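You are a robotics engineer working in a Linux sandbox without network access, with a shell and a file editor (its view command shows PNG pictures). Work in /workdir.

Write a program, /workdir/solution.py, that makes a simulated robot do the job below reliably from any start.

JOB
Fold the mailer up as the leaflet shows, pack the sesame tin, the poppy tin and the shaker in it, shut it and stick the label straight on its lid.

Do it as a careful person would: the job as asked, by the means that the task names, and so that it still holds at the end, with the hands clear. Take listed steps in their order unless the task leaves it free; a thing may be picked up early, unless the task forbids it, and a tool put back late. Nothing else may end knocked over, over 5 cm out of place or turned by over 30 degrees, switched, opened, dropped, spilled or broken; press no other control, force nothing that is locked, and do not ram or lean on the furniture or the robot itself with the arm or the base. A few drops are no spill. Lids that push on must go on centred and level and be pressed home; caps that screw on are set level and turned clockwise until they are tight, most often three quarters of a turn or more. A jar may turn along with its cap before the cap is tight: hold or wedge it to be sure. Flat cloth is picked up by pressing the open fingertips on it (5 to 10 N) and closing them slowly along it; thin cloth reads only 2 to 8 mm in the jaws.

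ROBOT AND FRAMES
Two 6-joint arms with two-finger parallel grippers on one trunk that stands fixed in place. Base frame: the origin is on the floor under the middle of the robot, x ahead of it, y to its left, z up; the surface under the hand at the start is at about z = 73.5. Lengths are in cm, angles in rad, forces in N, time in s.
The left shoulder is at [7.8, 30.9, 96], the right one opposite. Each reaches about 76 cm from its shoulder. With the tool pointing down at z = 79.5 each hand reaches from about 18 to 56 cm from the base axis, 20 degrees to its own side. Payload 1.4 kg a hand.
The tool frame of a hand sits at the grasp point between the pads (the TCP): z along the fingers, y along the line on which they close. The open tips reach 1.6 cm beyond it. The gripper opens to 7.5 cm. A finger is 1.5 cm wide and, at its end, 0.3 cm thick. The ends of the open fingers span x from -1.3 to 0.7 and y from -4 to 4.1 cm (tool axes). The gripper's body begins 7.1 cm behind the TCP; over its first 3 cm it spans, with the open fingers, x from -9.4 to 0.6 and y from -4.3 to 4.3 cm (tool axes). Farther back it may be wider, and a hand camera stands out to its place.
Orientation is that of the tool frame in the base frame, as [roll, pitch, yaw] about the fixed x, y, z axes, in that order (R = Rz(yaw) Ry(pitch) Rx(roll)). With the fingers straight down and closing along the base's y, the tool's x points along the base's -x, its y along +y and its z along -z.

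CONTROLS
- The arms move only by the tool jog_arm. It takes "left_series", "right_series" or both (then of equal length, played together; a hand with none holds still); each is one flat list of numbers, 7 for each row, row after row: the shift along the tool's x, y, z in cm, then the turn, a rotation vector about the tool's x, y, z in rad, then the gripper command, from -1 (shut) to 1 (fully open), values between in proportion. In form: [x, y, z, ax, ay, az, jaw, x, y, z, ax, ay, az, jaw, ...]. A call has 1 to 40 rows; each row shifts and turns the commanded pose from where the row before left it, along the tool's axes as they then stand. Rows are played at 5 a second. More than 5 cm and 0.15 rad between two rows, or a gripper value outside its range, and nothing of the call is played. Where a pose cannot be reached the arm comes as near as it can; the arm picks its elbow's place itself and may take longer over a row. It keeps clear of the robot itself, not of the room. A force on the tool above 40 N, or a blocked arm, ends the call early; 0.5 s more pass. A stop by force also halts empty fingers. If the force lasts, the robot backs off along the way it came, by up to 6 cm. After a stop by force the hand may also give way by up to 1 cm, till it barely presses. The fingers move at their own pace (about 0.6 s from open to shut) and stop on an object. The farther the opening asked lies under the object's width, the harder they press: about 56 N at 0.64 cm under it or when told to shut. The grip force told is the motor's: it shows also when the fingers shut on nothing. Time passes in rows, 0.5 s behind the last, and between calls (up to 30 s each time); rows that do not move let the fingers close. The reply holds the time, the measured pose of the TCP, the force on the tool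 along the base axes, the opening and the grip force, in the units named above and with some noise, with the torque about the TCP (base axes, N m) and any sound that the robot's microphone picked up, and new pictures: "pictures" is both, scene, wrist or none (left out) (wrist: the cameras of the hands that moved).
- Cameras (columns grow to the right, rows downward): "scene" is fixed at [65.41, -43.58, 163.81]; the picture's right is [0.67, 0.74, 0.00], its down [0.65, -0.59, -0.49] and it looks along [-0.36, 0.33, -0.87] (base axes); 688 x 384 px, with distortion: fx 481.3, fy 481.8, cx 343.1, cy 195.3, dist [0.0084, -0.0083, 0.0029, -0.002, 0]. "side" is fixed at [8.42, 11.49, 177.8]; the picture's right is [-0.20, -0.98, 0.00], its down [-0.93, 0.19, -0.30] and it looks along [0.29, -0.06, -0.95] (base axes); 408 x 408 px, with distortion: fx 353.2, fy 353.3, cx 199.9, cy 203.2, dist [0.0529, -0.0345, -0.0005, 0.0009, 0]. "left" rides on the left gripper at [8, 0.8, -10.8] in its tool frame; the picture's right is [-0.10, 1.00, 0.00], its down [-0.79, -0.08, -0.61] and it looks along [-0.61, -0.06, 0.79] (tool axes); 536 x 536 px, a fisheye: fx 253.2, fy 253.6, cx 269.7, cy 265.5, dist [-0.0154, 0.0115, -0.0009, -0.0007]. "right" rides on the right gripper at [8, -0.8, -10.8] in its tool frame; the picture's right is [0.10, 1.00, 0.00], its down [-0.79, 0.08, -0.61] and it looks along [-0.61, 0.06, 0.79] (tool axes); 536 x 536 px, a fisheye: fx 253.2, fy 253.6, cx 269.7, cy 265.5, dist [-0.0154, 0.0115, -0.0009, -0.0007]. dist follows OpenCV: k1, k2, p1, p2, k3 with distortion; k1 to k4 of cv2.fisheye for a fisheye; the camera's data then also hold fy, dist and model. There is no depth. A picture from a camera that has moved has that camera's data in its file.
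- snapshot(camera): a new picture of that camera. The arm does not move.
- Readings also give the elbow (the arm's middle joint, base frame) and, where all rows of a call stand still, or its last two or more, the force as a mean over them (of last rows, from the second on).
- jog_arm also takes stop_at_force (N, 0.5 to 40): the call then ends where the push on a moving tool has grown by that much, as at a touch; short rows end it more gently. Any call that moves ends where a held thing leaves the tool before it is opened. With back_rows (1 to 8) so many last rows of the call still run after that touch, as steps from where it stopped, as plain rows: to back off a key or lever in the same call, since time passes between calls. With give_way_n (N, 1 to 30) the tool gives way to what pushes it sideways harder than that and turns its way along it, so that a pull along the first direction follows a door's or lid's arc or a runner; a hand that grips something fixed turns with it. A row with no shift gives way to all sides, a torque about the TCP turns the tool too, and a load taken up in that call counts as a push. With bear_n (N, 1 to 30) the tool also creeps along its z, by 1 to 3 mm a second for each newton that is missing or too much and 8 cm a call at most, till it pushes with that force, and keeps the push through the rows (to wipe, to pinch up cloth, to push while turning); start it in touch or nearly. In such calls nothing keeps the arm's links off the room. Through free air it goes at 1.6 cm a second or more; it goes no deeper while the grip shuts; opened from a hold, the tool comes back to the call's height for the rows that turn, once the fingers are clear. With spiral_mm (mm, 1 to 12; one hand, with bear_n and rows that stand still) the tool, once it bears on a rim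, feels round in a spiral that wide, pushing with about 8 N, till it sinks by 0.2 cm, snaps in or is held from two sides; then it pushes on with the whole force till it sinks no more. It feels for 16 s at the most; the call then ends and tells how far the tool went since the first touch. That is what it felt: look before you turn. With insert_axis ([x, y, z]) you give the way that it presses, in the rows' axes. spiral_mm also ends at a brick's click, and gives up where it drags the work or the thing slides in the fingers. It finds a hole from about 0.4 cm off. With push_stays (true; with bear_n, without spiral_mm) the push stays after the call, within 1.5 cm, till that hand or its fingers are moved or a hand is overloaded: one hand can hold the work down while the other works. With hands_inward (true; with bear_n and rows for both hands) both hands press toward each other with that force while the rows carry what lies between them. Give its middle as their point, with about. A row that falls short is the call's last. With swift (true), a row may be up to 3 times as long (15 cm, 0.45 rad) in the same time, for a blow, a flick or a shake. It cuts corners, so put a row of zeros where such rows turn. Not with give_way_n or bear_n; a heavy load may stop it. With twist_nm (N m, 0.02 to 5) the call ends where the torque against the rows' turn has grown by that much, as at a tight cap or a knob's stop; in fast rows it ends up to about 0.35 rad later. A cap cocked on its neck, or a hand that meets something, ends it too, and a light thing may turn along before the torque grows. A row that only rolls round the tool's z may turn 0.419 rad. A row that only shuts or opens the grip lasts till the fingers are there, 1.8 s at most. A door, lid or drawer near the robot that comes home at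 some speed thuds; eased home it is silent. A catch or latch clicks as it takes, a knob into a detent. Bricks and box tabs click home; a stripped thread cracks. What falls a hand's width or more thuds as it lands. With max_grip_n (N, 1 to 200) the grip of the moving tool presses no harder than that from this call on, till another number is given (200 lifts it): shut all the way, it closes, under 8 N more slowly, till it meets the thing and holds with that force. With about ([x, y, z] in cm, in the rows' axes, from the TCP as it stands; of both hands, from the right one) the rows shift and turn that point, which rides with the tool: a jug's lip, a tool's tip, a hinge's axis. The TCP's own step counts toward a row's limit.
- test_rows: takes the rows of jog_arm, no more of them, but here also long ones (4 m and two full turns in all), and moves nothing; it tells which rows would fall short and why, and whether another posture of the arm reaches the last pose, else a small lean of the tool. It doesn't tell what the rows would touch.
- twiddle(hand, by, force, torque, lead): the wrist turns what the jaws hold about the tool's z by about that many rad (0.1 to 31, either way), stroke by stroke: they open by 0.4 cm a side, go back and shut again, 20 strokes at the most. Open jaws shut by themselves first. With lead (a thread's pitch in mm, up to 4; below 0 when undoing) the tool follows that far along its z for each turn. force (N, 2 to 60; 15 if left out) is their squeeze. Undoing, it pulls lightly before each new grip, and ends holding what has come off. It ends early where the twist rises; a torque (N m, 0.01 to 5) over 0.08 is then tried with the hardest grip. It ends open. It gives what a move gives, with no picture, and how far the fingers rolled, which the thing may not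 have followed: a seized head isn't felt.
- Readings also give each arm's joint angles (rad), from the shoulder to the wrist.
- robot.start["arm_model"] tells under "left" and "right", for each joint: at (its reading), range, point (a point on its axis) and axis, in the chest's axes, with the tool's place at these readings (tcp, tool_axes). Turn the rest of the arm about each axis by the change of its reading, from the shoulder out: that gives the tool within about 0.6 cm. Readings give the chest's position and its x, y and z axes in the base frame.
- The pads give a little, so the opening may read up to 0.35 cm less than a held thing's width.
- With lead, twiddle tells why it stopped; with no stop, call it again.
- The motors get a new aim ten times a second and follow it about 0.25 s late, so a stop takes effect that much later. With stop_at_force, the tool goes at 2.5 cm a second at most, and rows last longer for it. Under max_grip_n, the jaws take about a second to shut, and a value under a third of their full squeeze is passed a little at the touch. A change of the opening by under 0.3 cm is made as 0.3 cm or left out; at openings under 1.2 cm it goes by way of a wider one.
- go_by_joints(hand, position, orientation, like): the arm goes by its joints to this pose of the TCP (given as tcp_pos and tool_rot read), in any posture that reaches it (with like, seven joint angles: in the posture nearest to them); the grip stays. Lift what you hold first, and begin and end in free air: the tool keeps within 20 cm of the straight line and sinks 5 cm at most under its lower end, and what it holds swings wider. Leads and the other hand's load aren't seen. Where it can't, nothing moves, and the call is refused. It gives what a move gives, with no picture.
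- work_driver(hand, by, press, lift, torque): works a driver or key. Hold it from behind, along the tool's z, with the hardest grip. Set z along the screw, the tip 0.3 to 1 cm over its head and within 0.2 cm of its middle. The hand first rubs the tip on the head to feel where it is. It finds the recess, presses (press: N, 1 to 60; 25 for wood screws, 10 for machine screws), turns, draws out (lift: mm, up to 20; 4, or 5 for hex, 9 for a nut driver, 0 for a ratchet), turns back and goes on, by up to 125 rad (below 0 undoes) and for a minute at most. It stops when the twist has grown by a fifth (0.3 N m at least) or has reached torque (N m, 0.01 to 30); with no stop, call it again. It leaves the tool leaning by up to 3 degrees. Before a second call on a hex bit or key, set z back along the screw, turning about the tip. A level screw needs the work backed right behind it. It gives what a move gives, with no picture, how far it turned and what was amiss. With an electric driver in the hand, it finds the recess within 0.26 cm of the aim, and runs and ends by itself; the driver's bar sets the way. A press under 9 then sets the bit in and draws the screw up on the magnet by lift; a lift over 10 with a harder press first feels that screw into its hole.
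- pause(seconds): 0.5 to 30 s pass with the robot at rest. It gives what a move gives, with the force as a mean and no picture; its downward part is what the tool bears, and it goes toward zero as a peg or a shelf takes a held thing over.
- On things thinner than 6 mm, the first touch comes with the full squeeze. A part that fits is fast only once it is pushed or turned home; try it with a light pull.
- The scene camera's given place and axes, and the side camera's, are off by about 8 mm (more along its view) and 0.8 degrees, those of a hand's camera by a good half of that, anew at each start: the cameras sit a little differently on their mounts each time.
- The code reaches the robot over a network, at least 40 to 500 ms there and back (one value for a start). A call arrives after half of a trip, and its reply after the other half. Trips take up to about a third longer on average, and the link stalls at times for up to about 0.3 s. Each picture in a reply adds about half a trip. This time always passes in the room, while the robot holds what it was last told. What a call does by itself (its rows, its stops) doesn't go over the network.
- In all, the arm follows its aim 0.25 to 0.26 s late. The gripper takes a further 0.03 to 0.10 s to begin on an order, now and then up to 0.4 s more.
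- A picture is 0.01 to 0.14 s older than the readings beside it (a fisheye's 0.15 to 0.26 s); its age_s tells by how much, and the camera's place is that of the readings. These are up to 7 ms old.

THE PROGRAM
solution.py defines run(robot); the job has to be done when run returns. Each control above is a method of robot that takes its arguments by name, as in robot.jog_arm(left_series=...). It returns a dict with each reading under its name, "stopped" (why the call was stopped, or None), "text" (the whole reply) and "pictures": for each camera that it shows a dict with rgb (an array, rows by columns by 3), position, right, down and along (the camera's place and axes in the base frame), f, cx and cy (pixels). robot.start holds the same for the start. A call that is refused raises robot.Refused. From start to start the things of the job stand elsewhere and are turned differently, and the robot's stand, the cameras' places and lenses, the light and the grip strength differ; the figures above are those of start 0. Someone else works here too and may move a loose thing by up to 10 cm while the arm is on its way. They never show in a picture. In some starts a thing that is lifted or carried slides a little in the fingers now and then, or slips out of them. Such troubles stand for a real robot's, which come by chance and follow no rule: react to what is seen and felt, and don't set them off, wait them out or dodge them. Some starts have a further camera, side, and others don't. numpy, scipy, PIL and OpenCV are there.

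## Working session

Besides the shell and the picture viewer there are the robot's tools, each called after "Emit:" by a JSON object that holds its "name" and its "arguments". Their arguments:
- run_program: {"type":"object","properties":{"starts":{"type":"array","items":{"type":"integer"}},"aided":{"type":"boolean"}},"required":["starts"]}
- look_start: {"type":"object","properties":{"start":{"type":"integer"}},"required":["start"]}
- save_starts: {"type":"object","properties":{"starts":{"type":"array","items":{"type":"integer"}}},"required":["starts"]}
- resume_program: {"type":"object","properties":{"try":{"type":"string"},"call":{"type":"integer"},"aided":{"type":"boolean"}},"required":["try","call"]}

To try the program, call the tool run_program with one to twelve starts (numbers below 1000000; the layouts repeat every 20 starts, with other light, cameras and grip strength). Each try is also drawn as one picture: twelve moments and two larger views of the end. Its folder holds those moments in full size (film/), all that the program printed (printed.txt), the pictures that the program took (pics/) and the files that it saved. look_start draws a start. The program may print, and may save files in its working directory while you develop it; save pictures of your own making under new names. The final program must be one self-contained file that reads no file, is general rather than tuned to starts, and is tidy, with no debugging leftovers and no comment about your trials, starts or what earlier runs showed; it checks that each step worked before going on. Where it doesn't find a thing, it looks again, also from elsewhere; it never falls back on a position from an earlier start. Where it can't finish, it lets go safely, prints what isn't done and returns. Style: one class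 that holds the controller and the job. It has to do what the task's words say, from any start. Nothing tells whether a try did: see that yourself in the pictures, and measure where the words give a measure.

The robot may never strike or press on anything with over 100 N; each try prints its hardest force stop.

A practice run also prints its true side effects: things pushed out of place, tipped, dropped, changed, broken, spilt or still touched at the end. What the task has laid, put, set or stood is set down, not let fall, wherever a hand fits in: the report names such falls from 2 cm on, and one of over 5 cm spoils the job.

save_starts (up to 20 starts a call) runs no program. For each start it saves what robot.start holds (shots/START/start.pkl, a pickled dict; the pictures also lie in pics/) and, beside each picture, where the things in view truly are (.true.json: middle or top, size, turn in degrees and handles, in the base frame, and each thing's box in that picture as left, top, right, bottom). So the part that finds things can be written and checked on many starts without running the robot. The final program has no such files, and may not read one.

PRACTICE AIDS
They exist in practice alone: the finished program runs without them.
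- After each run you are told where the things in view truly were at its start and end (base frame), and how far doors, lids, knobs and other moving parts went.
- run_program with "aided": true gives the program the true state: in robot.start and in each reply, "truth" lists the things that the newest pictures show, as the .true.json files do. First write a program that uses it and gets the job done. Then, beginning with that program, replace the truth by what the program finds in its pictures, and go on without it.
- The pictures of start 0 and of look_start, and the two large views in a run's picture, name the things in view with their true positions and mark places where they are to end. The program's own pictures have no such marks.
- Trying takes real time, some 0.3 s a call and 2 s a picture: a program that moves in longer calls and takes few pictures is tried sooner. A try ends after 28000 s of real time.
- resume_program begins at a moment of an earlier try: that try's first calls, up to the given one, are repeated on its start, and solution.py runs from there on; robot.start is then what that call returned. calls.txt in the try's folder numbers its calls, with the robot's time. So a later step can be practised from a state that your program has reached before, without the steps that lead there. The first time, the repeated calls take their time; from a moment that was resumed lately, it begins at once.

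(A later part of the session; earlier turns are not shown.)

Emit:
{"name": "run_program", "arguments": {"starts": [35,43,62,70,63,60,61,65,71,73,78,79], "aided": true}}

```text
start 35: the program ran to its end; ended at 772 s after 164 calls; force stops 0; side effects: none; picture: runs/068_start35/film.png
truly, at the start (base frame, cm): mailer middle [35.4, 6.1, 73.6], turned -102.0 degrees; sesame tin middle [48.6, 30.6, 74.7], turned 19.0 degrees; mailer inside top [35.8, 6.1, 73.8], turned -102.0 degrees; poppy tin middle [61.1, 30.6, 74.7], turned 165.0 degrees; shaker middle [65.7, 39.2, 75.2], turned -172.0 degrees; label middle [59.0, -25.9, 81.0], turned -83.0 degrees; mailer right front ear middle [24.4, -4.7, 73.6], turned to -0.0 degrees (shut 90.0, open 0.0); mailer front wall middle [27.0, 8.0, 73.6], turned to 0.0 degrees (shut 90.0, open 0.0); mailer right outer wall middle [32.4, -7.3, 73.6], turned to 0.0 degrees (shut 90.0, open 0.0); mailer right wall top middle [31.7, -10.4, 73.6], turned to 0.0 degrees (shut 90.0, open 0.0); mailer right inner wall middle [31.0, -13.5, 73.6], turned to 0.0 degrees (shut 90.0, open 0.0); mailer right back ear middle [40.8, -8.3, 73.6], turned to 0.0 degrees (shut 90.0, open 0.0); mailer back wall middle [43.7, 4.3, 73.6], turned to -0.0 degrees (shut 90.0, open 0.0); mailer left front ear middle [29.9, 20.6, 73.6], turned to -0.0 degrees (shut 90.0, open 0.0); mailer left outer wall middle [38.3, 19.6, 73.6], turned to 0.0 degrees (shut 90.0, open 0.0); mailer right lid wing middle [49.5, -9.1, 73.6], turned to 0.0 degrees (shut 90.0, open 0.0)
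truly, at the end (base frame, cm): mailer middle [44.4, 5.5, 73.6], turned -64.0 degrees; sesame tin middle [48.0, 0.9, 75.0], turned -45.0 degrees; mailer inside top [44.7, 5.7, 73.8], turned -64.0 degrees; poppy tin middle [45.0, 6.4, 75.0], turned 100.0 degrees; shaker middle [42.1, 11.1, 75.5], turned 116.0 degrees; label middle [46.0, 3.7, 79.4], turned -64.0 degrees; mailer left wall top middle [39.8, 14.9, 79.5], turned to 82.0 degrees (shut 90.0, open 0.0); mailer left back ear middle [42.5, 16.3, 76.4], turned to 89.5 degrees (shut 90.0, open 0.0); mailer left outer wall middle [39.6, 15.2, 76.6], turned to 89.6 degrees (shut 90.0, open 0.0); mailer left inner wall middle [39.9, 14.6, 76.7], turned to 97.2 degrees (shut 90.0, open 0.0); mailer left lid wing middle [40.4, 13.8, 77.1], turned to 103.2 degrees (shut 90.0, open 0.0); mailer right wall top middle [49.0, -4.0, 79.5], turned to 83.4 degrees (shut 90.0, open 0.0); mailer right front ear middle [46.2, -5.4, 76.4], turned to 89.8 degrees (shut 90.0, open 0.0); mailer left front ear middle [36.9, 13.5, 76.4], turned to 89.7 degrees (shut 90.0, open 0.0); mailer right outer wall middle [49.2, -4.3, 76.6], turned to 89.6 degrees (shut 90.0, open 0.0); mailer right inner wall middle [48.9, -3.6, 76.7], turned to 95.8 degrees (shut 90.0, open 0.0)
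truly, parts that move: mailer right front ear turns from 90 (shut) to 0 (open) degrees: -0 at the start, -43 to 172.1 on the way, 89.8 at the end; mailer front wall turns from 90 (shut) to 0 (open) degrees: 0 at the start, 0 to 153.1 on the way, 89.4 at the end; mailer right outer wall turns from 90 (shut) to 0 (open) degrees: 0 at the start, 0 to 90.5 on the way, 89.6 at the end; mailer right wall top turns from 90 (shut) to 0 (open) degrees: 0 at the start, 0 to 83.8 on the way, 83.4 at the end; mailer right inner wall turns from 90 (shut) to 0 (open) degrees: 0 at the start, 0 to 110.4 on the way, 95.8 at the end; mailer right back ear turns from 90 (shut) to 0 (open) degrees: 0 at the start, 0 to 91.9 on the way, 89.5 at the end; mailer back wall turns from 90 (shut) to 0 (open) degrees: -0 at the start, -0 to 92.4 on the way, 91 at the end; mailer left front ear turns from 90 (shut) to 0 (open) degrees: -0 at the start, -43 to 172.1 on the way, 89.7 at the end
While trying to set the poppy tin aside: the poppy tin has moved

start 43: the program ran to its end; ended at 823 s after 179 calls; force stops 1, the hardest at 40 N; side effects: none; picture: runs/068_start43/film.png
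truly, at the start (base frame, cm): mailer middle [28.7, -6.7, 73.6], turned -89.0 degrees; sesame tin middle [53.0, 17.8, 74.7], turned 170.0 degrees; mailer inside top [29.1, -6.7, 73.8], turned -89.0 degrees; poppy tin middle [34.5, 28.9, 74.7], turned 106.0 degrees; shaker middle [47.1, 31.3, 75.2], turned 161.0 degrees; label middle [49.4, -38.8, 81.0], turned -71.0 degrees; mailer front wall middle [20.2, -6.9, 73.6], turned to -0.0 degrees (shut 90.0, open 0.0); mailer back wall middle [37.3, -6.5, 73.6], turned to -0.0 degrees (shut 90.0, open 0.0); mailer right outer wall middle [29.0, -20.5, 73.6], turned to 0.0 degrees (shut 90.0, open 0.0); mailer right front ear middle [20.6, -19.9, 73.6], turned to -0.0 degrees (shut 90.0, open 0.0); mailer right back ear middle [37.4, -19.5, 73.6], turned to 0.0 degrees (shut 90.0, open 0.0); mailer right wall top middle [29.1, -23.7, 73.6], turned to 0.0 degrees (shut 90.0, open 0.0); mailer left outer wall middle [28.4, 7.0, 73.6], turned to 0.0 degrees (shut 90.0, open 0.0); mailer left front ear middle [20.0, 6.1, 73.6], turned to -0.0 degrees (shut 90.0, open 0.0); mailer right inner wall middle [29.1, -26.9, 73.6], turned to 0.0 degrees (shut 90.0, open 0.0); mailer left back ear middle [36.8, 6.4, 73.6], turned to 0.0 degrees (shut 90.0, open 0.0)
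truly, at the end (base frame, cm): mailer middle [33.5, 5.1, 73.6], turned -87.0 degrees; sesame tin middle [34.2, -1.0, 75.0], turned 99.0 degrees; mailer inside top [33.9, 5.1, 73.8], turned -87.0 degrees; poppy tin middle [33.8, 5.6, 75.0], turned 15.0 degrees; shaker middle [33.4, 11.6, 75.5], turned 67.0 degrees; label middle [49.4, -38.8, 81.0], turned -71.0 degrees; mailer right lid wing middle [33.8, -4.3, 81.0], turned to 99.3 degrees (shut 90.0, open 0.0); mailer right wall top middle [34.1, -5.4, 79.5], turned to 80.3 degrees (shut 90.0, open 0.0); mailer left lid wing middle [32.7, 14.4, 81.0], turned to 100.3 degrees (shut 90.0, open 0.0); mailer left wall top middle [32.9, 15.6, 79.5], turned to 83.1 degrees (shut 90.0, open 0.0); mailer right outer wall middle [34.1, -5.8, 76.6], turned to 89.6 degrees (shut 90.0, open 0.0); mailer right inner wall middle [34.1, -5.0, 76.7], turned to 98.9 degrees (shut 90.0, open 0.0); mailer left outer wall middle [32.9, 15.9, 76.6], turned to 89.6 degrees (shut 90.0, open 0.0); mailer right front ear middle [30.9, -5.6, 76.4], turned to 89.5 degrees (shut 90.0, open 0.0); mailer left back ear middle [36.0, 15.7, 76.4], turned to 89.5 degrees (shut 90.0, open 0.0); mailer left inner wall middle [32.9, 15.2, 76.7], turned to 96.1 degrees (shut 90.0, open 0.0)
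truly, parts that move: mailer front wall turns from 90 (shut) to 0 (open) degrees: -0 at the start, -0 to 150.6 on the way, 90.4 at the end; mailer back wall turns from 90 (shut) to 0 (open) degrees: -0 at the start, -0 to 92.4 on the way, 90.8 at the end; mailer right outer wall turns from 90 (shut) to 0 (open) degrees: 0 at the start, 0 to 90.3 on the way, 89.6 at the end; mailer right front ear turns from 90 (shut) to 0 (open) degrees: -0 at the start, -34 to 172.1 on the way, 89.5 at the end; mailer right back ear turns from 90 (shut) to 0 (open) degrees: 0 at the start, 0 to 93.5 on the way, 89.5 at the end; mailer right wall top turns from 90 (shut) to 0 (open) degrees: 0 at the start, 0 to 93.4 on the way, 80.3 at the end; mailer left outer wall turns from 90 (shut) to 0 (open) degrees: 0 at the start, 0 to 90.3 on the way, 89.6 at the end; mailer left front ear turns from 90 (shut) to 0 (open) degrees: -0 at the start, -34 to 172.1 on the way, 89.8 at the end
While trying to shut the lid: the finger slid off the tuck flap
While trying to shut the lid: the finger slid off the tuck flap
While trying to shut the lid: the finger slid off the tuck flap
While trying to shut the lid: the finger slid off the tuck flap

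start 62: the program ran to its end; ended at 766 s after 156 calls; force stops 0; side effects: none; picture: runs/068_start62/film.png
truly, at the start (base frame, cm): mailer middle [41.0, -12.2, 73.6], turned -61.0 degrees; sesame tin middle [65.4, 16.0, 74.7], turned 112.0 degrees; mailer inside top [41.4, -12.0, 73.8], turned -61.0 degrees; poppy tin middle [49.6, 25.2, 74.7], turned -139.0 degrees; shaker middle [59.8, 31.4, 75.2], turned -37.0 degrees; label middle [39.8, -41.1, 81.0], turned -62.0 degrees; label feeder middle [43.2, -39.3, 77.2], turned -62.0 degrees; mailer right front ear middle [40.0, -27.6, 73.6], turned to -0.0 degrees (shut 90.0, open 0.0); mailer right inner wall middle [50.8, -29.9, 73.6], turned to 0.0 degrees (shut 90.0, open 0.0); mailer right wall top middle [49.3, -27.1, 73.6], turned to 0.0 degrees (shut 90.0, open 0.0); mailer right outer wall middle [47.7, -24.2, 73.6], turned to 0.0 degrees (shut 90.0, open 0.0); mailer front wall middle [33.6, -16.3, 73.6], turned to 0.0 degrees (shut 90.0, open 0.0)
truly, at the end (base frame, cm): mailer middle [44.6, 5.4, 73.6], turned -61.0 degrees; sesame tin middle [48.7, 0.5, 75.0], turned 65.0 degrees; mailer inside top [44.9, 5.6, 73.8], turned -61.0 degrees; poppy tin middle [45.5, 5.9, 75.0], turned 163.0 degrees; shaker middle [42.2, 10.4, 75.5], turned -99.0 degrees; label middle [45.9, 3.3, 79.4], turned -61.0 degrees; mailer left wall top middle [39.5, 14.6, 79.5], turned to 82.6 degrees (shut 90.0, open 0.0); mailer left back ear middle [42.2, 16.1, 76.4], turned to 89.5 degrees (shut 90.0, open 0.0); mailer left outer wall middle [39.4, 14.9, 76.6], turned to 89.6 degrees (shut 90.0, open 0.0); mailer right front ear middle [46.8, -5.3, 76.4], turned to 89.8 degrees (shut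 90.0, open 0.0); mailer left inner wall middle [39.7, 14.3, 76.7], turned to 96.6 degrees (shut 90.0, open 0.0); mailer right wall top middle [49.7, -3.8, 79.5], turned to 83.2 degrees (shut 90.0, open 0.0); mailer left lid wing middle [40.2, 13.5, 77.1], turned to 103.1 degrees (shut 90.0, open 0.0); mailer left front ear middle [36.7, 13.1, 76.4], turned to 89.7 degrees (shut 90.0, open 0.0); mailer right outer wall middle [49.8, -4.1, 76.6], turned to 89.6 degrees (shut 90.0, open 0.0); mailer right lid wing middle [49.2, -2.8, 77.1], turned to 96.9 degrees (shut 90.0, open 0.0)
truly, parts that move: mailer right front ear turns from 90 (shut) to 0 (open) degrees: -0 at the start, -50.4 to 172.1 on the way, 89.8 at the end; mailer right inner wall turns from 90 (shut) to 0 (open) degrees: 0 at the start, 0 to 110.4 on the way, 96.1 at the end; mailer right wall top turns from 90 (shut) to 0 (open) degrees: 0 at the start, 0 to 83.2 on the way, 83.2 at the end; mailer right outer wall turns from 90 (shut) to 0 (open) degrees: 0 at the start, 0 to 90.4 on the way, 89.6 at the end; mailer front wall turns from 90 (shut) to 0 (open) degrees: 0 at the start, 0 to 155.3 on the way, 89.4 at the end; mailer left inner wall turns from 90 (shut) to 0 (open) degrees: 0 at the start, 0 to 110.8 on the way, 96.6 at the end; mailer left front ear turns from 90 (shut) to 0 (open) degrees: -0 at the start, -50.4 to 172.1 on the way, 89.7 at the end; mailer left wall top turns from 90 (shut) to 0 (open) degrees: 0 at the start, 0 to 84 on the way, 82.6 at the end

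start 70: the program ran to its end; ended at 843 s after 175 calls; force stops 1, the hardest at 40 N; side effects: none; picture: runs/068_start70/film.png
truly, at the start (base frame, cm): mailer middle [35.1, -11.0, 73.6], turned -76.0 degrees; sesame tin middle [51.0, 29.3, 74.7], turned -170.0 degrees; mailer inside top [35.5, -10.9, 73.8], turned -76.0 degrees; poppy tin middle [57.1, 15.7, 74.7], turned 38.0 degrees; shaker middle [40.4, 22.3, 75.2], turned -137.0 degrees; label middle [35.4, -40.6, 81.0], turned -105.0 degrees; mailer right outer wall middle [38.5, -24.3, 73.6], turned to 0.0 degrees (shut 90.0, open 0.0); mailer right front ear middle [30.1, -25.6, 73.6], turned to -0.0 degrees (shut 90.0, open 0.0); mailer front wall middle [26.8, -13.1, 73.6], turned to 0.0 degrees (shut 90.0, open 0.0); mailer right wall top middle [39.3, -27.4, 73.6], turned to 0.0 degrees (shut 90.0, open 0.0); mailer right back ear middle [46.5, -21.5, 73.6], turned to 0.0 degrees (shut 90.0, open 0.0); mailer back wall middle [43.4, -8.9, 73.6], turned to -0.0 degrees (shut 90.0, open 0.0); mailer right inner wall middle [40.1, -30.5, 73.6], turned to 0.0 degrees (shut 90.0, open 0.0); mailer right lid wing middle [54.5, -18.3, 73.6], turned to 0.0 degrees (shut 90.0, open 0.0); label feeder middle [39.1, -41.6, 77.2], turned -105.0 degrees; mailer lid middle [51.5, -6.8, 73.6], turned to -0.0 degrees (shut 90.0, open 0.0)
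truly, at the end (base frame, cm): mailer middle [45.0, 5.3, 73.6], turned -63.0 degrees; sesame tin middle [49.1, 0.1, 75.0], turned 125.0 degrees; mailer inside top [45.3, 5.5, 73.8], turned -63.0 degrees; poppy tin middle [46.0, 6.2, 75.0], turned -10.0 degrees; shaker middle [42.9, 10.6, 75.5], turned 174.0 degrees; label middle [50.7, -5.3, 76.3], turned -63.0 degrees; mailer left wall top middle [40.2, 14.7, 79.5], turned to 83.3 degrees (shut 90.0, open 0.0); mailer left back ear middle [43.0, 16.1, 76.4], turned to 89.5 degrees (shut 90.0, open 0.0); mailer left outer wall middle [40.1, 15.0, 76.6], turned to 89.6 degrees (shut 90.0, open 0.0); mailer left inner wall middle [40.4, 14.4, 76.7], turned to 95.9 degrees (shut 90.0, open 0.0); mailer right front ear middle [46.9, -5.5, 76.4], turned to 89.8 degrees (shut 90.0, open 0.0); mailer right wall top middle [49.7, -4.1, 79.5], turned to 82.7 degrees (shut 90.0, open 0.0); mailer left lid wing middle [40.9, 13.6, 77.1], turned to 103.2 degrees (shut 90.0, open 0.0); mailer left front ear middle [37.4, 13.3, 76.4], turned to 89.5 degrees (shut 90.0, open 0.0); mailer right outer wall middle [49.9, -4.4, 76.6], turned to 89.6 degrees (shut 90.0, open 0.0); mailer right lid wing middle [49.3, -3.1, 77.1], turned to 94.9 degrees (shut 90.0, open 0.0)
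truly, parts that move: mailer right outer wall turns from 90 (shut) to 0 (open) degrees: 0 at the start, 0 to 90 on the way, 89.6 at the end; mailer right front ear turns from 90 (shut) to 0 (open) degrees: -0 at the start, -40 to 172.1 on the way, 89.8 at the end; mailer front wall turns from 90 (shut) to 0 (open) degrees: 0 at the start, 0 to 152.2 on the way, 89.4 at the end; mailer right wall top turns from 90 (shut) to 0 (open) degrees: 0 at the start, 0 to 89.2 on the way, 82.7 at the end; mailer right back ear turns from 90 (shut) to 0 (open) degrees: 0 at the start, 0 to 91.1 on the way, 89.5 at the end; mailer back wall turns from 90 (shut) to 0 (open) degrees: -0 at the start, -0 to 92.4 on the way, 91 at the end; mailer right inner wall turns from 90 (shut) to 0 (open) degrees: 0 at the start, 0 to 110.6 on the way, 96.5 at the end; mailer right lid wing turns from 90 (shut) to 0 (open) degrees: 0 at the start, 0 to 172 on the way, 94.9 at the end
While trying to shut the lid: stopped in row 11 (right hand): the force on the tool passed its limit at 40 N (the readings are from after the stop); the commanded pose is now the measured one
While trying to stick the label on: the label isn't on its feeder
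While trying to stick the label on: the label isn't on its feeder
While trying to stick the label on: the label isn't on its feeder
While trying to stick the label on: the label isn't on its feeder

start 63: the program ran to its end; ended at 706 s after 159 calls; force stops 2, the hardest at 40 N; side effects: none; picture: runs/068_start63/film.png
truly, at the start (base frame, cm): mailer middle [28.7, -6.7, 73.6], turned -89.0 degrees; sesame tin middle [53.0, 17.8, 74.7], turned 170.0 degrees; mailer inside top [29.1, -6.7, 73.8], turned -89.0 degrees; poppy tin middle [34.6, 28.9, 74.7], turned 106.0 degrees; shaker middle [47.1, 31.3, 75.2], turned 161.0 degrees; label middle [49.4, -38.8, 81.0], turned -71.0 degrees; mailer front wall middle [20.2, -6.9, 73.6], turned to -0.0 degrees (shut 90.0, open 0.0); mailer right outer wall middle [29.0, -20.5, 73.6], turned to 0.0 degrees (shut 90.0, open 0.0); mailer right front ear middle [20.6, -19.9, 73.6], turned to -0.0 degrees (shut 90.0, open 0.0); mailer back wall middle [37.3, -6.6, 73.6], turned to -0.0 degrees (shut 90.0, open 0.0); mailer right wall top middle [29.1, -23.7, 73.6], turned to 0.0 degrees (shut 90.0, open 0.0); mailer right back ear middle [37.4, -19.5, 73.6], turned to 0.0 degrees (shut 90.0, open 0.0); mailer right inner wall middle [29.1, -26.9, 73.6], turned to 0.0 degrees (shut 90.0, open 0.0); mailer left outer wall middle [28.4, 7.0, 73.6], turned to 0.0 degrees (shut 90.0, open 0.0); mailer left front ear middle [20.0, 6.1, 73.6], turned to -0.0 degrees (shut 90.0, open 0.0); mailer lid middle [45.6, -6.4, 73.6], turned to -0.0 degrees (shut 90.0, open 0.0)
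truly, at the end (base frame, cm): mailer middle [43.3, 3.5, 73.6], turned -92.0 degrees; sesame tin middle [53.0, 49.5, 74.7], turned -153.0 degrees; mailer inside top [43.7, 3.5, 73.8], turned -92.0 degrees; poppy tin middle [32.2, 49.3, 74.7], turned 144.0 degrees; shaker middle [43.1, 49.5, 75.2], turned 178.0 degrees; label middle [49.4, -38.8, 81.0], turned -71.0 degrees; mailer right lid wing middle [48.8, -8.5, 85.0], turned to -1.4 degrees (shut 90.0, open 0.0); mailer right wall top middle [42.9, -7.0, 79.5], turned to 79.7 degrees (shut 90.0, open 0.0); mailer left lid wing middle [49.7, 15.1, 85.0], turned to -0.3 degrees (shut 90.0, open 0.0); mailer left wall top middle [43.8, 14.0, 79.5], turned to 81.8 degrees (shut 90.0, open 0.0); mailer right outer wall middle [42.9, -7.3, 76.6], turned to 89.6 degrees (shut 90.0, open 0.0); mailer right front ear middle [39.7, -6.9, 76.4], turned to 89.5 degrees (shut 90.0, open 0.0); mailer left front ear middle [40.6, 14.1, 76.4], turned to 89.6 degrees (shut 90.0, open 0.0); mailer right inner wall middle [42.9, -6.6, 76.7], turned to 99.5 degrees (shut 90.0, open 0.0); mailer left outer wall middle [43.8, 14.4, 76.6], turned to 89.6 degrees (shut 90.0, open 0.0); mailer left inner wall middle [43.8, 13.6, 76.7], turned to 97.4 degrees (shut 90.0, open 0.0)
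truly, parts that move: mailer front wall turns from 90 (shut) to 0 (open) degrees: -0 at the start, -0 to 149.9 on the way, 89.6 at the end; mailer right outer wall turns from 90 (shut) to 0 (open) degrees: 0 at the start, 0 to 90.4 on the way, 89.6 at the end; mailer right front ear turns from 90 (shut) to 0 (open) degrees: -0 at the start, -31.9 to 172.1 on the way, 89.5 at the end; mailer back wall turns from 90 (shut) to 0 (open) degrees: -0 at the start, -0 to 92.4 on the way, 89.6 at the end; mailer right wall top turns from 90 (shut) to 0 (open) degrees: 0 at the start, 0 to 94.4 on the way, 79.7 at the end; mailer right back ear turns from 90 (shut) to 0 (open) degrees: 0 at the start, 0 to 96.4 on the way, 89.5 at the end; mailer right inner wall turns from 90 (shut) to 0 (open) degrees: 0 at the start, -0.1 to 104 on the way, 99.5 at the end; mailer left outer wall turns from 90 (shut) to 0 (open) degrees: 0 at the start, 0 to 90.4 on the way, 89.6 at the end
While trying to set the shaker aside: the shaker has moved
While trying to crease the front wall: the front wall wasn't pressed down
While trying to crease the front wall: the front wall was missed
While trying to roll the right side wall: stopped in row 2 (right hand): the force on the tool passed its limit at 40 N (the readings are from after the stop); the commanded pose is now the measured one
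While trying to roll the right side wall: the tabs didn't click
While trying to roll the right side wall: stopped in row 32 (right hand): the force on the tool passed its limit at 40 N (the readings are from after the stop); the commanded pose is now the measured one
While trying to roll the right side wall: the tabs didn't click
While trying to roll the right side wall: the tabs didn't click

start 60: the program ran to its end; ended at 745 s after 154 calls; force stops 0; side effects: none; picture: runs/068_start60/film.png
truly, at the start (base frame, cm): mailer middle [27.8, -11.0, 73.6], turned -102.0 degrees; sesame tin middle [54.9, 8.4, 74.7], turned 28.0 degrees; mailer inside top [28.2, -11.1, 73.8], turned -102.0 degrees; poppy tin middle [47.6, 31.8, 74.7], turned 169.0 degrees; shaker middle [45.6, 5.2, 75.2], turned -57.0 degrees; label middle [36.1, -40.3, 81.0], turned -63.0 degrees; mailer left inner wall middle [31.9, 8.7, 73.6], turned to 0.0 degrees (shut 90.0, open 0.0); mailer left wall top middle [31.3, 5.6, 73.6], turned to 0.0 degrees (shut 90.0, open 0.0); mailer left outer wall middle [30.6, 2.4, 73.6], turned to 0.0 degrees (shut 90.0, open 0.0); mailer left front ear middle [22.2, 3.4, 73.6], turned to -0.0 degrees (shut 90.0, open 0.0); mailer left back ear middle [38.7, 0.0, 73.6], turned to 0.0 degrees (shut 90.0, open 0.0); mailer right outer wall middle [25.0, -24.5, 73.6], turned to 0.0 degrees (shut 90.0, open 0.0); mailer back wall middle [36.2, -12.8, 73.6], turned to -0.0 degrees (shut 90.0, open 0.0); mailer right back ear middle [33.4, -25.5, 73.6], turned to 0.0 degrees (shut 90.0, open 0.0); mailer right wall top middle [24.3, -27.7, 73.6], turned to 0.0 degrees (shut 90.0, open 0.0); mailer front wall middle [19.5, -9.3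, 73.6], turned to 0.0 degrees (shut 90.0, open 0.0)
truly, at the end (base frame, cm): mailer middle [44.3, 5.3, 73.6], turned -64.0 degrees; sesame tin middle [48.2, 0.4, 75.0], turned -11.0 degrees; mailer inside top [44.6, 5.5, 73.8], turned -64.0 degrees; shaker middle [42.0, 11.0, 75.5], turned -88.0 degrees; label middle [45.7, 3.5, 79.4], turned -64.0 degrees; mailer left wall top middle [39.6, 14.8, 79.5], turned to 82.4 degrees (shut 90.0, open 0.0); mailer left back ear middle [42.4, 16.1, 76.4], turned to 89.5 degrees (shut 90.0, open 0.0); mailer right wall top middle [48.9, -4.1, 79.5], turned to 82.4 degrees (shut 90.0, open 0.0); mailer right front ear middle [46.0, -5.5, 76.4], turned to 89.5 degrees (shut 90.0, open 0.0); mailer left outer wall middle [39.5, 15.1, 76.6], turned to 89.6 degrees (shut 90.0, open 0.0); mailer left inner wall middle [39.8, 14.4, 76.7], turned to 96.8 degrees (shut 90.0, open 0.0); mailer left lid wing middle [40.2, 13.6, 77.1], turned to 103.2 degrees (shut 90.0, open 0.0); mailer right outer wall middle [49.1, -4.4, 76.6], turned to 89.6 degrees (shut 90.0, open 0.0); mailer left front ear middle [36.8, 13.3, 76.4], turned to 89.5 degrees (shut 90.0, open 0.0); mailer right inner wall middle [48.7, -3.8, 76.7], turned to 96.9 degrees (shut 90.0, open 0.0); mailer right back ear middle [51.7, -2.7, 76.4], turned to 89.5 degrees (shut 90.0, open 0.0)
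truly, parts that move: mailer left inner wall turns from 90 (shut) to 0 (open) degrees: 0 at the start, 0 to 110.4 on the way, 96.8 at the end; mailer left wall top turns from 90 (shut) to 0 (open) degrees: 0 at the start, 0 to 87.6 on the way, 82.4 at the end; mailer left outer wall turns from 90 (shut) to 0 (open) degrees: 0 at the start, 0 to 90.2 on the way, 89.6 at the end; mailer left front ear turns from 90 (shut) to 0 (open) degrees: -0 at the start, -40.7 to 172.1 on the way, 89.5 at the end; mailer left back ear turns from 90 (shut) to 0 (open) degrees: 0 at the start, 0 to 91.3 on the way, 89.5 at the end; mailer right outer wall turns from 90 (shut) to 0 (open) degrees: 0 at the start, 0 to 90 on the way, 89.6 at the end; mailer back wall turns from 90 (shut) to 0 (open) degrees: -0 at the start, -0 to 92.4 on the way, 91 at the end; mailer right back ear turns from 90 (shut) to 0 (open) degrees: 0 at the start, 0 to 91.3 on the way, 89.5 at the end

start 61: the program ran to its end; ended at 735 s after 158 calls; force stops 0; side effects: none; picture: runs/068_start61/film.png
truly, at the start (base frame, cm): mailer middle [25.5, 11.0, 73.6], turned -90.0 degrees; sesame tin middle [57.1, 25.4, 74.7], turned -97.0 degrees; mailer inside top [25.9, 11.0, 73.8], turned -90.0 degrees; poppy tin middle [54.5, 40.0, 74.7], turned 159.0 degrees; shaker middle [36.0, 33.9, 75.2], turned 44.0 degrees; label middle [40.8, -25.2, 81.0], turned -64.0 degrees; mailer right outer wall middle [25.5, -2.7, 73.6], turned to 0.0 degrees (shut 90.0, open 0.0); mailer left inner wall middle [25.4, 31.2, 73.6], turned to 0.0 degrees (shut 90.0, open 0.0); mailer right back ear middle [34.0, -1.9, 73.6], turned to 0.0 degrees (shut 90.0, open 0.0); mailer right wall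 top middle [25.6, -5.9, 73.6], turned to 0.0 degrees (shut 90.0, open 0.0); mailer left wall top middle [25.4, 28.0, 73.6], turned to 0.0 degrees (shut 90.0, open 0.0); mailer left back ear middle [33.8, 24.1, 73.6], turned to 0.0 degrees (shut 90.0, open 0.0); mailer left outer wall middle [25.4, 24.8, 73.6], turned to 0.0 degrees (shut 90.0, open 0.0); mailer right front ear middle [17.1, -2.0, 73.6], turned to -0.0 degrees (shut 90.0, open 0.0); mailer right inner wall middle [25.6, -9.1, 73.6], turned to 0.0 degrees (shut 90.0, open 0.0); mailer back wall middle [34.0, 11.1, 73.6], turned to -0.0 degrees (shut 90.0, open 0.0)
truly, at the end (base frame, cm): mailer middle [44.4, 5.2, 73.6], turned -64.0 degrees; sesame tin middle [47.8, 1.5, 75.0], turned -156.0 degrees; poppy tin middle [45.2, 6.5, 75.0], turned 83.0 degrees; shaker middle [42.3, 11.2, 75.5], turned -28.0 degrees; label middle [45.3, 3.1, 79.4], turned -64.0 degrees; mailer left wall top middle [39.7, 14.7, 79.5], turned to 83.0 degrees (shut 90.0, open 0.0); label feeder middle [44.2, -23.5, 77.2], turned -64.0 degrees; mailer left back ear middle [42.5, 16.0, 76.4], turned to 89.5 degrees (shut 90.0, open 0.0); mailer left outer wall middle [39.6, 15.0, 76.6], turned to 89.6 degrees (shut 90.0, open 0.0); mailer right front ear middle [46.2, -5.6, 76.4], turned to 89.7 degrees (shut 90.0, open 0.0); mailer right wall top middle [49.0, -4.2, 79.5], turned to 82.5 degrees (shut 90.0, open 0.0); mailer left inner wall middle [39.9, 14.3, 76.7], turned to 96.2 degrees (shut 90.0, open 0.0); mailer left lid wing middle [40.3, 13.6, 77.1], turned to 102.1 degrees (shut 90.0, open 0.0); mailer left front ear middle [36.9, 13.2, 76.4], turned to 89.6 degrees (shut 90.0, open 0.0); mailer right outer wall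 middle [49.2, -4.5, 76.6], turned to 89.6 degrees (shut 90.0, open 0.0); mailer right inner wall middle [48.9, -3.9, 76.7], turned to 96.7 degrees (shut 90.0, open 0.0)
truly, parts that move: mailer right outer wall turns from 90 (shut) to 0 (open) degrees: 0 at the start, 0 to 90 on the way, 89.6 at the end; mailer left inner wall turns from 90 (shut) to 0 (open) degrees: 0 at the start, 0 to 108.3 on the way, 96.2 at the end; mailer right back ear turns from 90 (shut) to 0 (open) degrees: 0 at the start, 0 to 91.5 on the way, 89.5 at the end; mailer right wall top turns from 90 (shut) to 0 (open) degrees: 0 at the start, 0 to 92.3 on the way, 82.5 at the end; mailer left wall top turns from 90 (shut) to 0 (open) degrees: 0 at the start, 0 to 83.4 on the way, 83 at the end; mailer left back ear turns from 90 (shut) to 0 (open) degrees: 0 at the start, 0 to 91.2 on the way, 89.5 at the end; mailer left outer wall turns from 90 (shut) to 0 (open) degrees: 0 at the start, 0 to 90.4 on the way, 89.6 at the end; mailer right front ear turns from 90 (shut) to 0 (open) degrees: -0 at the start, -47.3 to 172.1 on the way, 89.7 at the end

start 65: the program ran to its end; ended at 821 s after 151 calls; force stops 0; side effects: none; picture: runs/068_start65/film.png
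truly, at the start (base frame, cm): mailer middle [32.3, -1.8, 73.6], turned -77.0 degrees; sesame tin middle [45.0, 27.4, 74.7], turned -148.0 degrees; mailer inside top [32.7, -1.8, 73.8], turned -77.0 degrees; poppy tin middle [63.5, 28.3, 74.7], turned 36.0 degrees; shaker middle [34.2, 27.5, 75.2], turned 104.0 degrees; label middle [45.4, -32.3, 81.0], turned -105.0 degrees; mailer front wall middle [24.0, -3.8, 73.6], turned to 0.0 degrees (shut 90.0, open 0.0); mailer right front ear middle [27.0, -16.4, 73.6], turned to -0.0 degrees (shut 90.0, open 0.0); mailer right outer wall middle [35.4, -15.2, 73.6], turned to 0.0 degrees (shut 90.0, open 0.0); mailer left inner wall middle [27.8, 17.8, 73.6], turned to 0.0 degrees (shut 90.0, open 0.0); mailer left wall top middle [28.5, 14.7, 73.6], turned to 0.0 degrees (shut 90.0, open 0.0); mailer back wall middle [40.7, 0.1, 73.6], turned to -0.0 degrees (shut 90.0, open 0.0); mailer left front ear middle [21.2, 8.9, 73.6], turned to -0.0 degrees (shut 90.0, open 0.0); mailer right wall top middle [36.1, -18.4, 73.6], turned to 0.0 degrees (shut 90.0, open 0.0); mailer left back ear middle [37.6, 12.7, 73.6], turned to 0.0 degrees (shut 90.0, open 0.0); mailer left outer wall middle [29.2, 11.6, 73.6], turned to 0.0 degrees (shut 90.0, open 0.0)
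truly, at the end (base frame, cm): mailer middle [44.4, 5.3, 73.6], turned -63.0 degrees; mailer inside top [44.8, 5.5, 73.8], turned -63.0 degrees; poppy tin middle [45.5, 5.8, 75.0], turned -26.0 degrees; shaker middle [42.3, 11.1, 75.5], turned 44.0 degrees; label middle [45.5, 3.0, 79.4], turned -63.0 degrees; mailer left wall top middle [39.7, 14.7, 79.5], turned to 82.1 degrees (shut 90.0, open 0.0); mailer left back ear middle [42.5, 16.1, 76.4], turned to 89.5 degrees (shut 90.0, open 0.0); mailer left outer wall middle [39.5, 15.0, 76.6], turned to 89.6 degrees (shut 90.0, open 0.0); mailer left inner wall middle [39.9, 14.4, 76.7], turned to 97.1 degrees (shut 90.0, open 0.0); mailer right front ear middle [46.3, -5.5, 76.4], turned to 89.9 degrees (shut 90.0, open 0.0); mailer right wall top middle [49.2, -4.1, 79.5], turned to 82.1 degrees (shut 90.0, open 0.0); mailer left lid wing middle [40.3, 13.6, 77.1], turned to 103.1 degrees (shut 90.0, open 0.0); mailer left front ear middle [36.8, 13.3, 76.4], turned to 89.6 degrees (shut 90.0, open 0.0); mailer right outer wall middle [49.3, -4.4, 76.6], turned to 89.6 degrees (shut 90.0, open 0.0); mailer right inner wall middle [49.0, -3.7, 76.7], turned to 97.2 degrees (shut 90.0, open 0.0); mailer right lid wing middle [48.6, -3.0, 77.1], turned to 101.0 degrees (shut 90.0, open 0.0)
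truly, parts that move: mailer front wall turns from 90 (shut) to 0 (open) degrees: 0 at the start, 0 to 152.2 on the way, 89.4 at the end; mailer right front ear turns from 90 (shut) to 0 (open) degrees: -0 at the start, -40 to 172.1 on the way, 89.9 at the end; mailer right outer wall turns from 90 (shut) to 0 (open) degrees: 0 at the start, 0 to 90 on the way, 89.6 at the end; mailer left inner wall turns from 90 (shut) to 0 (open) degrees: 0 at the start, 0 to 110.5 on the way, 97.1 at the end; mailer left wall top turns from 90 (shut) to 0 (open) degrees: 0 at the start, 0 to 86.1 on the way, 82.1 at the end; mailer back wall turns from 90 (shut) to 0 (open) degrees: -0 at the start, -0 to 92.4 on the way, 91.1 at the end; mailer left front ear turns from 90 (shut) to 0 (open) degrees: -0 at the start, -40 to 172.1 on the way, 89.6 at the end; mailer right wall top turns from 90 (shut) to 0 (open) degrees: 0 at the start, 0 to 91.5 on the way, 82.1 at the end

start 71: the program ran to its end; ended at 886 s after 183 calls; force stops 0; side effects: none; picture: runs/068_start71/film.png
truly, at the start (base frame, cm): mailer middle [24.5, 4.5, 73.6], turned -80.0 degrees; sesame tin middle [56.9, 20.1, 74.7], turned 72.0 degrees; mailer inside top [24.9, 4.5, 73.8], turned -80.0 degrees; poppy tin middle [43.6, 28.6, 74.7], turned 134.0 degrees; shaker middle [30.6, 40.0, 75.2], turned -170.0 degrees; label middle [38.5, -21.4, 81.0], turned -128.0 degrees; mailer right outer wall middle [26.8, -9.1, 73.6], turned to 0.0 degrees (shut 90.0, open 0.0); mailer right back ear middle [34.9, -6.9, 73.6], turned to 0.0 degrees (shut 90.0, open 0.0); mailer back wall middle [32.9, 5.9, 73.6], turned to -0.0 degrees (shut 90.0, open 0.0); mailer right wall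 top middle [27.3, -12.3, 73.6], turned to 0.0 degrees (shut 90.0, open 0.0); mailer right front ear middle [18.3, -9.7, 73.6], turned to -0.0 degrees (shut 90.0, open 0.0); mailer front wall middle [16.1, 3.0, 73.6], turned to -0.0 degrees (shut 90.0, open 0.0); mailer right inner wall middle [27.8, -15.4, 73.6], turned to 0.0 degrees (shut 90.0, open 0.0); mailer right lid wing middle [43.2, -4.4, 73.6], turned to 0.0 degrees (shut 90.0, open 0.0); mailer lid middle [41.2, 7.3, 73.6], turned to -0.0 degrees (shut 90.0, open 0.0); mailer left inner wall middle [21.1, 24.3, 73.6], turned to 0.0 degrees (shut 90.0, open 0.0)
truly, at the end (base frame, cm): mailer middle [44.2, 5.4, 73.6], turned -64.0 degrees; sesame tin middle [47.6, 0.9, 75.0], turned 18.0 degrees; poppy tin middle [45.0, 6.6, 75.0], turned 75.0 degrees; shaker middle [42.0, 11.4, 75.5], turned 105.0 degrees; label middle [45.9, 3.4, 79.5], turned -63.0 degrees; mailer left wall top middle [39.5, 14.8, 79.5], turned to 82.3 degrees (shut 90.0, open 0.0); label feeder middle [41.5, -23.7, 77.2], turned -128.0 degrees; mailer left back ear middle [42.3, 16.2, 76.4], turned to 89.5 degrees (shut 90.0, open 0.0); mailer right wall top middle [48.9, -4.0, 79.5], turned to 83.3 degrees (shut 90.0, open 0.0); mailer right front ear middle [46.0, -5.4, 76.4], turned to 89.5 degrees (shut 90.0, open 0.0); mailer left outer wall middle [39.4, 15.1, 76.6], turned to 89.6 degrees (shut 90.0, open 0.0); mailer left inner wall middle [39.7, 14.5, 76.7], turned to 97.0 degrees (shut 90.0, open 0.0); mailer left lid wing middle [40.1, 13.7, 77.1], turned to 101.7 degrees (shut 90.0, open 0.0); mailer right outer wall middle [49.0, -4.3, 76.6], turned to 89.6 degrees (shut 90.0, open 0.0); mailer right inner wall middle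 [48.7, -3.7, 76.7], turned to 96.0 degrees (shut 90.0, open 0.0); mailer right lid wing middle [48.4, -2.9, 77.1], turned to 100.6 degrees (shut 90.0, open 0.0)
truly, parts that move: mailer right outer wall turns from 90 (shut) to 0 (open) degrees: 0 at the start, 0 to 90 on the way, 89.6 at the end; mailer right back ear turns from 90 (shut) to 0 (open) degrees: 0 at the start, 0 to 92.3 on the way, 89.5 at the end; mailer back wall turns from 90 (shut) to 0 (open) degrees: -0 at the start, -0 to 92.4 on the way, 91.1 at the end; mailer right wall top turns from 90 (shut) to 0 (open) degrees: 0 at the start, 0 to 90.9 on the way, 83.3 at the end; mailer right front ear turns from 90 (shut) to 0 (open) degrees: -0 at the start, -33.3 to 172.1 on the way, 89.5 at the end; mailer front wall turns from 90 (shut) to 0 (open) degrees: -0 at the start, -0 to 150.3 on the way, 89.3 at the end; mailer right inner wall turns from 90 (shut) to 0 (open) degrees: 0 at the start, 0 to 110.6 on the way, 96 at the end; mailer right lid wing turns from 90 (shut) to 0 (open) degrees: 0 at the start, -1.4 to 172 on the way, 100.6 at the end
While trying to crease the front wall: the front wall wasn't pressed down

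start 73: the program ran to its end; ended at 799 s after 156 calls; force stops 0; side effects: none; picture: runs/068_start73/film.png
truly, at the start (base frame, cm): mailer middle [30.4, 0.2, 73.6], turned -112.0 degrees; sesame tin middle [33.9, 27.6, 74.7], turned -176.0 degrees; mailer inside top [30.8, 0.1, 73.8], turned -112.0 degrees; poppy tin middle [48.3, 28.4, 74.7], turned 33.0 degrees; shaker middle [49.1, 38.8, 75.2], turned -1.0 degrees; label middle [31.3, -30.9, 81.0], turned -106.0 degrees; mailer right outer wall middle [25.2, -12.5, 73.6], turned to 0.0 degrees (shut 90.0, open 0.0); mailer front wall middle [22.5, 3.5, 73.6], turned to 0.0 degrees (shut 90.0, open 0.0); mailer right front ear middle [17.7, -8.6, 73.6], turned to -0.0 degrees (shut 90.0, open 0.0); mailer right wall top middle [24.0, -15.5, 73.6], turned to 0.0 degrees (shut 90.0, open 0.0); mailer back wall middle [38.3, -3.0, 73.6], turned to -0.0 degrees (shut 90.0, open 0.0); mailer right back ear middle [33.3, -15.0, 73.6], turned to 0.0 degrees (shut 90.0, open 0.0); mailer right inner wall middle [22.8, -18.4, 73.6], turned to 0.0 degrees (shut 90.0, open 0.0); mailer right lid wing middle [41.7, -17.2, 73.6], turned to 0.0 degrees (shut 90.0, open 0.0); mailer lid middle [46.1, -6.2, 73.6], turned to -0.0 degrees (shut 90.0, open 0.0); mailer left outer wall middle [35.6, 13.0, 73.6], turned to 0.0 degrees (shut 90.0, open 0.0)
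truly, at the end (base frame, cm): mailer middle [44.5, 5.1, 73.6], turned -63.0 degrees; sesame tin middle [48.4, 0.5, 75.0], turned 147.0 degrees; mailer inside top [44.8, 5.3, 73.8], turned -63.0 degrees; poppy tin middle [45.8, 5.4, 75.0], turned 11.0 degrees; shaker middle [42.1, 10.7, 75.5], turned -73.0 degrees; label middle [45.6, 2.9, 79.4], turned -62.0 degrees; mailer left wall top middle [39.6, 14.4, 79.5], turned to 83.5 degrees (shut 90.0, open 0.0); mailer left back ear middle [42.4, 15.9, 76.4], turned to 89.5 degrees (shut 90.0, open 0.0); mailer left outer wall middle [39.5, 14.7, 76.6], turned to 89.6 degrees (shut 90.0, open 0.0); mailer right front ear middle [46.5, -5.7, 76.4], turned to 89.6 degrees (shut 90.0, open 0.0); mailer left inner wall middle [39.8, 14.1, 76.7], turned to 95.7 degrees (shut 90.0, open 0.0); mailer right wall top middle [49.3, -4.2, 79.5], turned to 82.2 degrees (shut 90.0, open 0.0); mailer left lid wing middle [40.3, 13.3, 77.1], turned to 103.1 degrees (shut 90.0, open 0.0); mailer left front ear middle [36.8, 12.9, 76.4], turned to 89.7 degrees (shut 90.0, open 0.0); mailer right outer wall middle [49.5, -4.5, 76.6], turned to 89.6 degrees (shut 90.0, open 0.0); mailer right inner wall middle [49.1, -3.9, 76.7], turned to 97.0 degrees (shut 90.0, open 0.0)
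truly, parts that move: mailer right outer wall turns from 90 (shut) to 0 (open) degrees: 0 at the start, 0 to 90.5 on the way, 89.6 at the end; mailer front wall turns from 90 (shut) to 0 (open) degrees: 0 at the start, 0 to 154.5 on the way, 89.3 at the end; mailer right front ear turns from 90 (shut) to 0 (open) degrees: -0 at the start, -47.8 to 172 on the way, 89.6 at the end; mailer right wall top turns from 90 (shut) to 0 (open) degrees: 0 at the start, 0 to 89.3 on the way, 82.2 at the end; mailer back wall turns from 90 (shut) to 0 (open) degrees: -0 at the start, -0 to 92.4 on the way, 91.1 at the end; mailer right back ear turns from 90 (shut) to 0 (open) degrees: 0 at the start, 0 to 91.6 on the way, 89.5 at the end; mailer right inner wall turns from 90 (shut) to 0 (open) degrees: 0 at the start, 0 to 110.8 on the way, 97 at the end; mailer right lid wing turns from 90 (shut) to 0 (open) degrees: 0 at the start, 0 to 172 on the way, 100.7 at the end
While trying to pack the poppy tin: the poppy tin has moved

start 78: the program ran to its end; ended at 789 s after 157 calls; force stops 0; side effects: none; picture: runs/068_start78/film.png
truly, at the start (base frame, cm): mailer middle [31.3, -11.3, 73.6], turned -85.0 degrees; sesame tin middle [52.9, 13.5, 74.7], turned 140.0 degrees; mailer inside top [31.7, -11.2, 73.8], turned -85.0 degrees; poppy tin middle [29.3, 16.6, 74.7], turned -83.0 degrees; shaker middle [42.8, 26.6, 75.2], turned -108.0 degrees; label middle [41.1, -33.5, 81.0], turned -127.0 degrees; mailer left inner wall middle [29.6, 8.8, 73.6], turned to 0.0 degrees (shut 90.0, open 0.0); mailer left wall top middle [29.9, 5.7, 73.6], turned to 0.0 degrees (shut 90.0, open 0.0); mailer left outer wall middle [30.1, 2.5, 73.6],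 turned to 0.0 degrees (shut 90.0, open 0.0); mailer right outer wall middle [32.4, -25.0, 73.6], turned to 0.0 degrees (shut 90.0, open 0.0); mailer right back ear middle [40.7, -23.5, 73.6], turned to 0.0 degrees (shut 90.0, open 0.0); mailer back wall middle [39.8, -10.5, 73.6], turned to -0.0 degrees (shut 90.0, open 0.0); mailer left back ear middle [38.6, 2.4, 73.6], turned to 0.0 degrees (shut 90.0, open 0.0); mailer right wall top middle [32.7, -28.2, 73.6], turned to 0.0 degrees (shut 90.0, open 0.0); mailer left front ear middle [21.8, 1.0, 73.6], turned to -0.0 degrees (shut 90.0, open 0.0); mailer right front ear middle [24.0, -24.9, 73.6], turned to -0.0 degrees (shut 90.0, open 0.0)
truly, at the end (base frame, cm): mailer middle [44.4, 5.4, 73.6], turned -63.0 degrees; sesame tin middle [48.4, 0.5, 75.0], turned 97.0 degrees; mailer inside top [44.8, 5.6, 73.8], turned -63.0 degrees; poppy tin middle [45.7, 5.4, 75.0], turned -137.0 degrees; shaker middle [42.0, 10.5, 75.5], turned -163.0 degrees; label middle [45.5, 3.4, 79.4], turned -63.0 degrees; mailer left wall top middle [39.7, 14.8, 79.5], turned to 82.4 degrees (shut 90.0, open 0.0); mailer left back ear middle [42.4, 16.2, 76.4], turned to 89.5 degrees (shut 90.0, open 0.0); mailer left outer wall middle [39.5, 15.1, 76.6], turned to 89.6 degrees (shut 90.0, open 0.0); mailer right wall top middle [49.2, -4.0, 79.5], turned to 82.8 degrees (shut 90.0, open 0.0); mailer left inner wall middle [39.8, 14.5, 76.7], turned to 96.8 degrees (shut 90.0, open 0.0); mailer left lid wing middle [40.3, 13.7, 77.1], turned to 103.2 degrees (shut 90.0, open 0.0); mailer left front ear middle [36.8, 13.4, 76.4], turned to 89.6 degrees (shut 90.0, open 0.0); mailer right outer wall middle [49.3, -4.3, 76.6], turned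 to 89.6 degrees (shut 90.0, open 0.0); mailer right lid wing middle [48.7, -2.9, 77.1], turned to 98.2 degrees (shut 90.0, open 0.0); mailer right inner wall middle [49.0, -3.6, 76.7], turned to 96.4 degrees (shut 90.0, open 0.0)
truly, parts that move: mailer left inner wall turns from 90 (shut) to 0 (open) degrees: 0 at the start, 0 to 109.7 on the way, 96.8 at the end; mailer left wall top turns from 90 (shut) to 0 (open) degrees: 0 at the start, 0 to 98.1 on the way, 82.4 at the end; mailer left outer wall turns from 90 (shut) to 0 (open) degrees: 0 at the start, 0 to 90.3 on the way, 89.6 at the end; mailer right outer wall turns from 90 (shut) to 0 (open) degrees: 0 at the start, 0 to 90.4 on the way, 89.6 at the end; mailer right back ear turns from 90 (shut) to 0 (open) degrees: 0 at the start, 0 to 91.4 on the way, 89.5 at the end; mailer back wall turns from 90 (shut) to 0 (open) degrees: -0 at the start, -0 to 92.4 on the way, 91.1 at the end; mailer left back ear turns from 90 (shut) to 0 (open) degrees: 0 at the start, 0 to 91.2 on the way, 89.5 at the end; mailer right wall top turns from 90 (shut) to 0 (open) degrees: 0 at the start, 0 to 87.6 on the way, 82.8 at the end

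start 79: the program ran to its end; ended at 751 s after 152 calls; force stops 0; side effects: none; picture: runs/068_start79/film.png
truly, at the start (base frame, cm): mailer middle [37.5, 8.9, 73.6], turned -76.0 degrees; sesame tin middle [49.0, 44.3, 74.7], turned 37.0 degrees; mailer inside top [37.9, 9.0, 73.8], turned -76.0 degrees; poppy tin middle [44.7, 33.3, 74.7], turned 7.0 degrees; shaker middle [63.5, 32.9, 75.2], turned 37.0 degrees; label middle [52.0, -17.6, 81.0], turned -80.0 degrees; mailer front wall middle [29.2, 6.8, 73.6], turned to 0.0 degrees (shut 90.0, open 0.0); mailer right front ear middle [32.5, -5.7, 73.6], turned to -0.0 degrees (shut 90.0, open 0.0); mailer right outer wall middle [40.9, -4.4, 73.6], turned to 0.0 degrees (shut 90.0, open 0.0); mailer right wall top middle [41.7, -7.6, 73.6], turned to 0.0 degrees (shut 90.0, open 0.0); mailer right inner wall middle [42.4, -10.6, 73.6], turned to 0.0 degrees (shut 90.0, open 0.0); mailer left front ear middle [26.2, 19.4, 73.6], turned to -0.0 degrees (shut 90.0, open 0.0); mailer right back ear middle [48.9, -1.6, 73.6], turned to 0.0 degrees (shut 90.0, open 0.0); mailer back wall middle [45.8, 11.0, 73.6], turned to -0.0 degrees (shut 90.0, open 0.0); mailer left outer wall middle [34.1, 22.2, 73.6], turned to 0.0 degrees (shut 90.0, open 0.0); mailer left wall top middle [33.4, 25.4, 73.6], turned to 0.0 degrees (shut 90.0, open 0.0)
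truly, at the end (base frame, cm): mailer middle [44.3, 5.6, 73.6], turned -63.0 degrees; sesame tin middle [47.6, 0.7, 75.0], turned -47.0 degrees; mailer inside top [44.7, 5.8, 73.8], turned -63.0 degrees; poppy tin middle [45.1, 6.5, 75.0], turned -73.0 degrees; shaker middle [42.0, 11.0, 75.5], turned -30.0 degrees; label middle [44.9, 3.5, 79.4], turned -64.0 degrees; mailer left wall top middle [39.6, 15.0, 79.5], turned to 82.9 degrees (shut 90.0, open 0.0); mailer left back ear middle [42.4, 16.4, 76.4], turned to 89.5 degrees (shut 90.0, open 0.0); mailer left outer wall middle [39.4, 15.3, 76.6], turned to 89.6 degrees (shut 90.0, open 0.0); mailer right front ear middle [46.2, -5.2, 76.4], turned to 89.8 degrees (shut 90.0, open 0.0); mailer right wall top middle [49.0, -3.8, 79.5], turned to 82.3 degrees (shut 90.0, open 0.0); mailer left inner wall middle [39.8, 14.7, 76.7], turned to 96.4 degrees (shut 90.0, open 0.0); mailer left lid wing middle [40.2, 13.9, 77.1], turned to 103.2 degrees (shut 90.0, open 0.0); mailer left front ear middle [36.7, 13.6, 76.4], turned to 89.7 degrees (shut 90.0, open 0.0); mailer right outer wall middle [49.2, -4.1, 76.6], turned to 89.6 degrees (shut 90.0, open 0.0); mailer right lid wing middle [48.6, -2.8, 77.1], turned to 96.6 degrees (shut 90.0, open 0.0)
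truly, parts that move: mailer front wall turns from 90 (shut) to 0 (open) degrees: 0 at the start, 0 to 152.7 on the way, 89.3 at the end; mailer right front ear turns from 90 (shut) to 0 (open) degrees: -0 at the start, -41.9 to 172.1 on the way, 89.8 at the end; mailer right outer wall turns from 90 (shut) to 0 (open) degrees: 0 at the start, 0 to 90 on the way, 89.6 at the end; mailer right wall top turns from 90 (shut) to 0 (open) degrees: 0 at the start, 0 to 83 on the way, 82.3 at the end; mailer right inner wall turns from 90 (shut) to 0 (open) degrees: 0 at the start, 0 to 111.4 on the way, 96.9 at the end; mailer left front ear turns from 90 (shut) to 0 (open) degrees: -0 at the start, -41.9 to 172.1 on the way, 89.7 at the end; mailer right back ear turns from 90 (shut) to 0 (open) degrees: 0 at the start, 0 to 91.4 on the way, 89.5 at the end; mailer back wall turns from 90 (shut) to 0 (open) degrees: -0 at the start, -0 to 92.4 on the way, 91.1 at the end
While trying to pack the poppy tin: the poppy tin has moved
```

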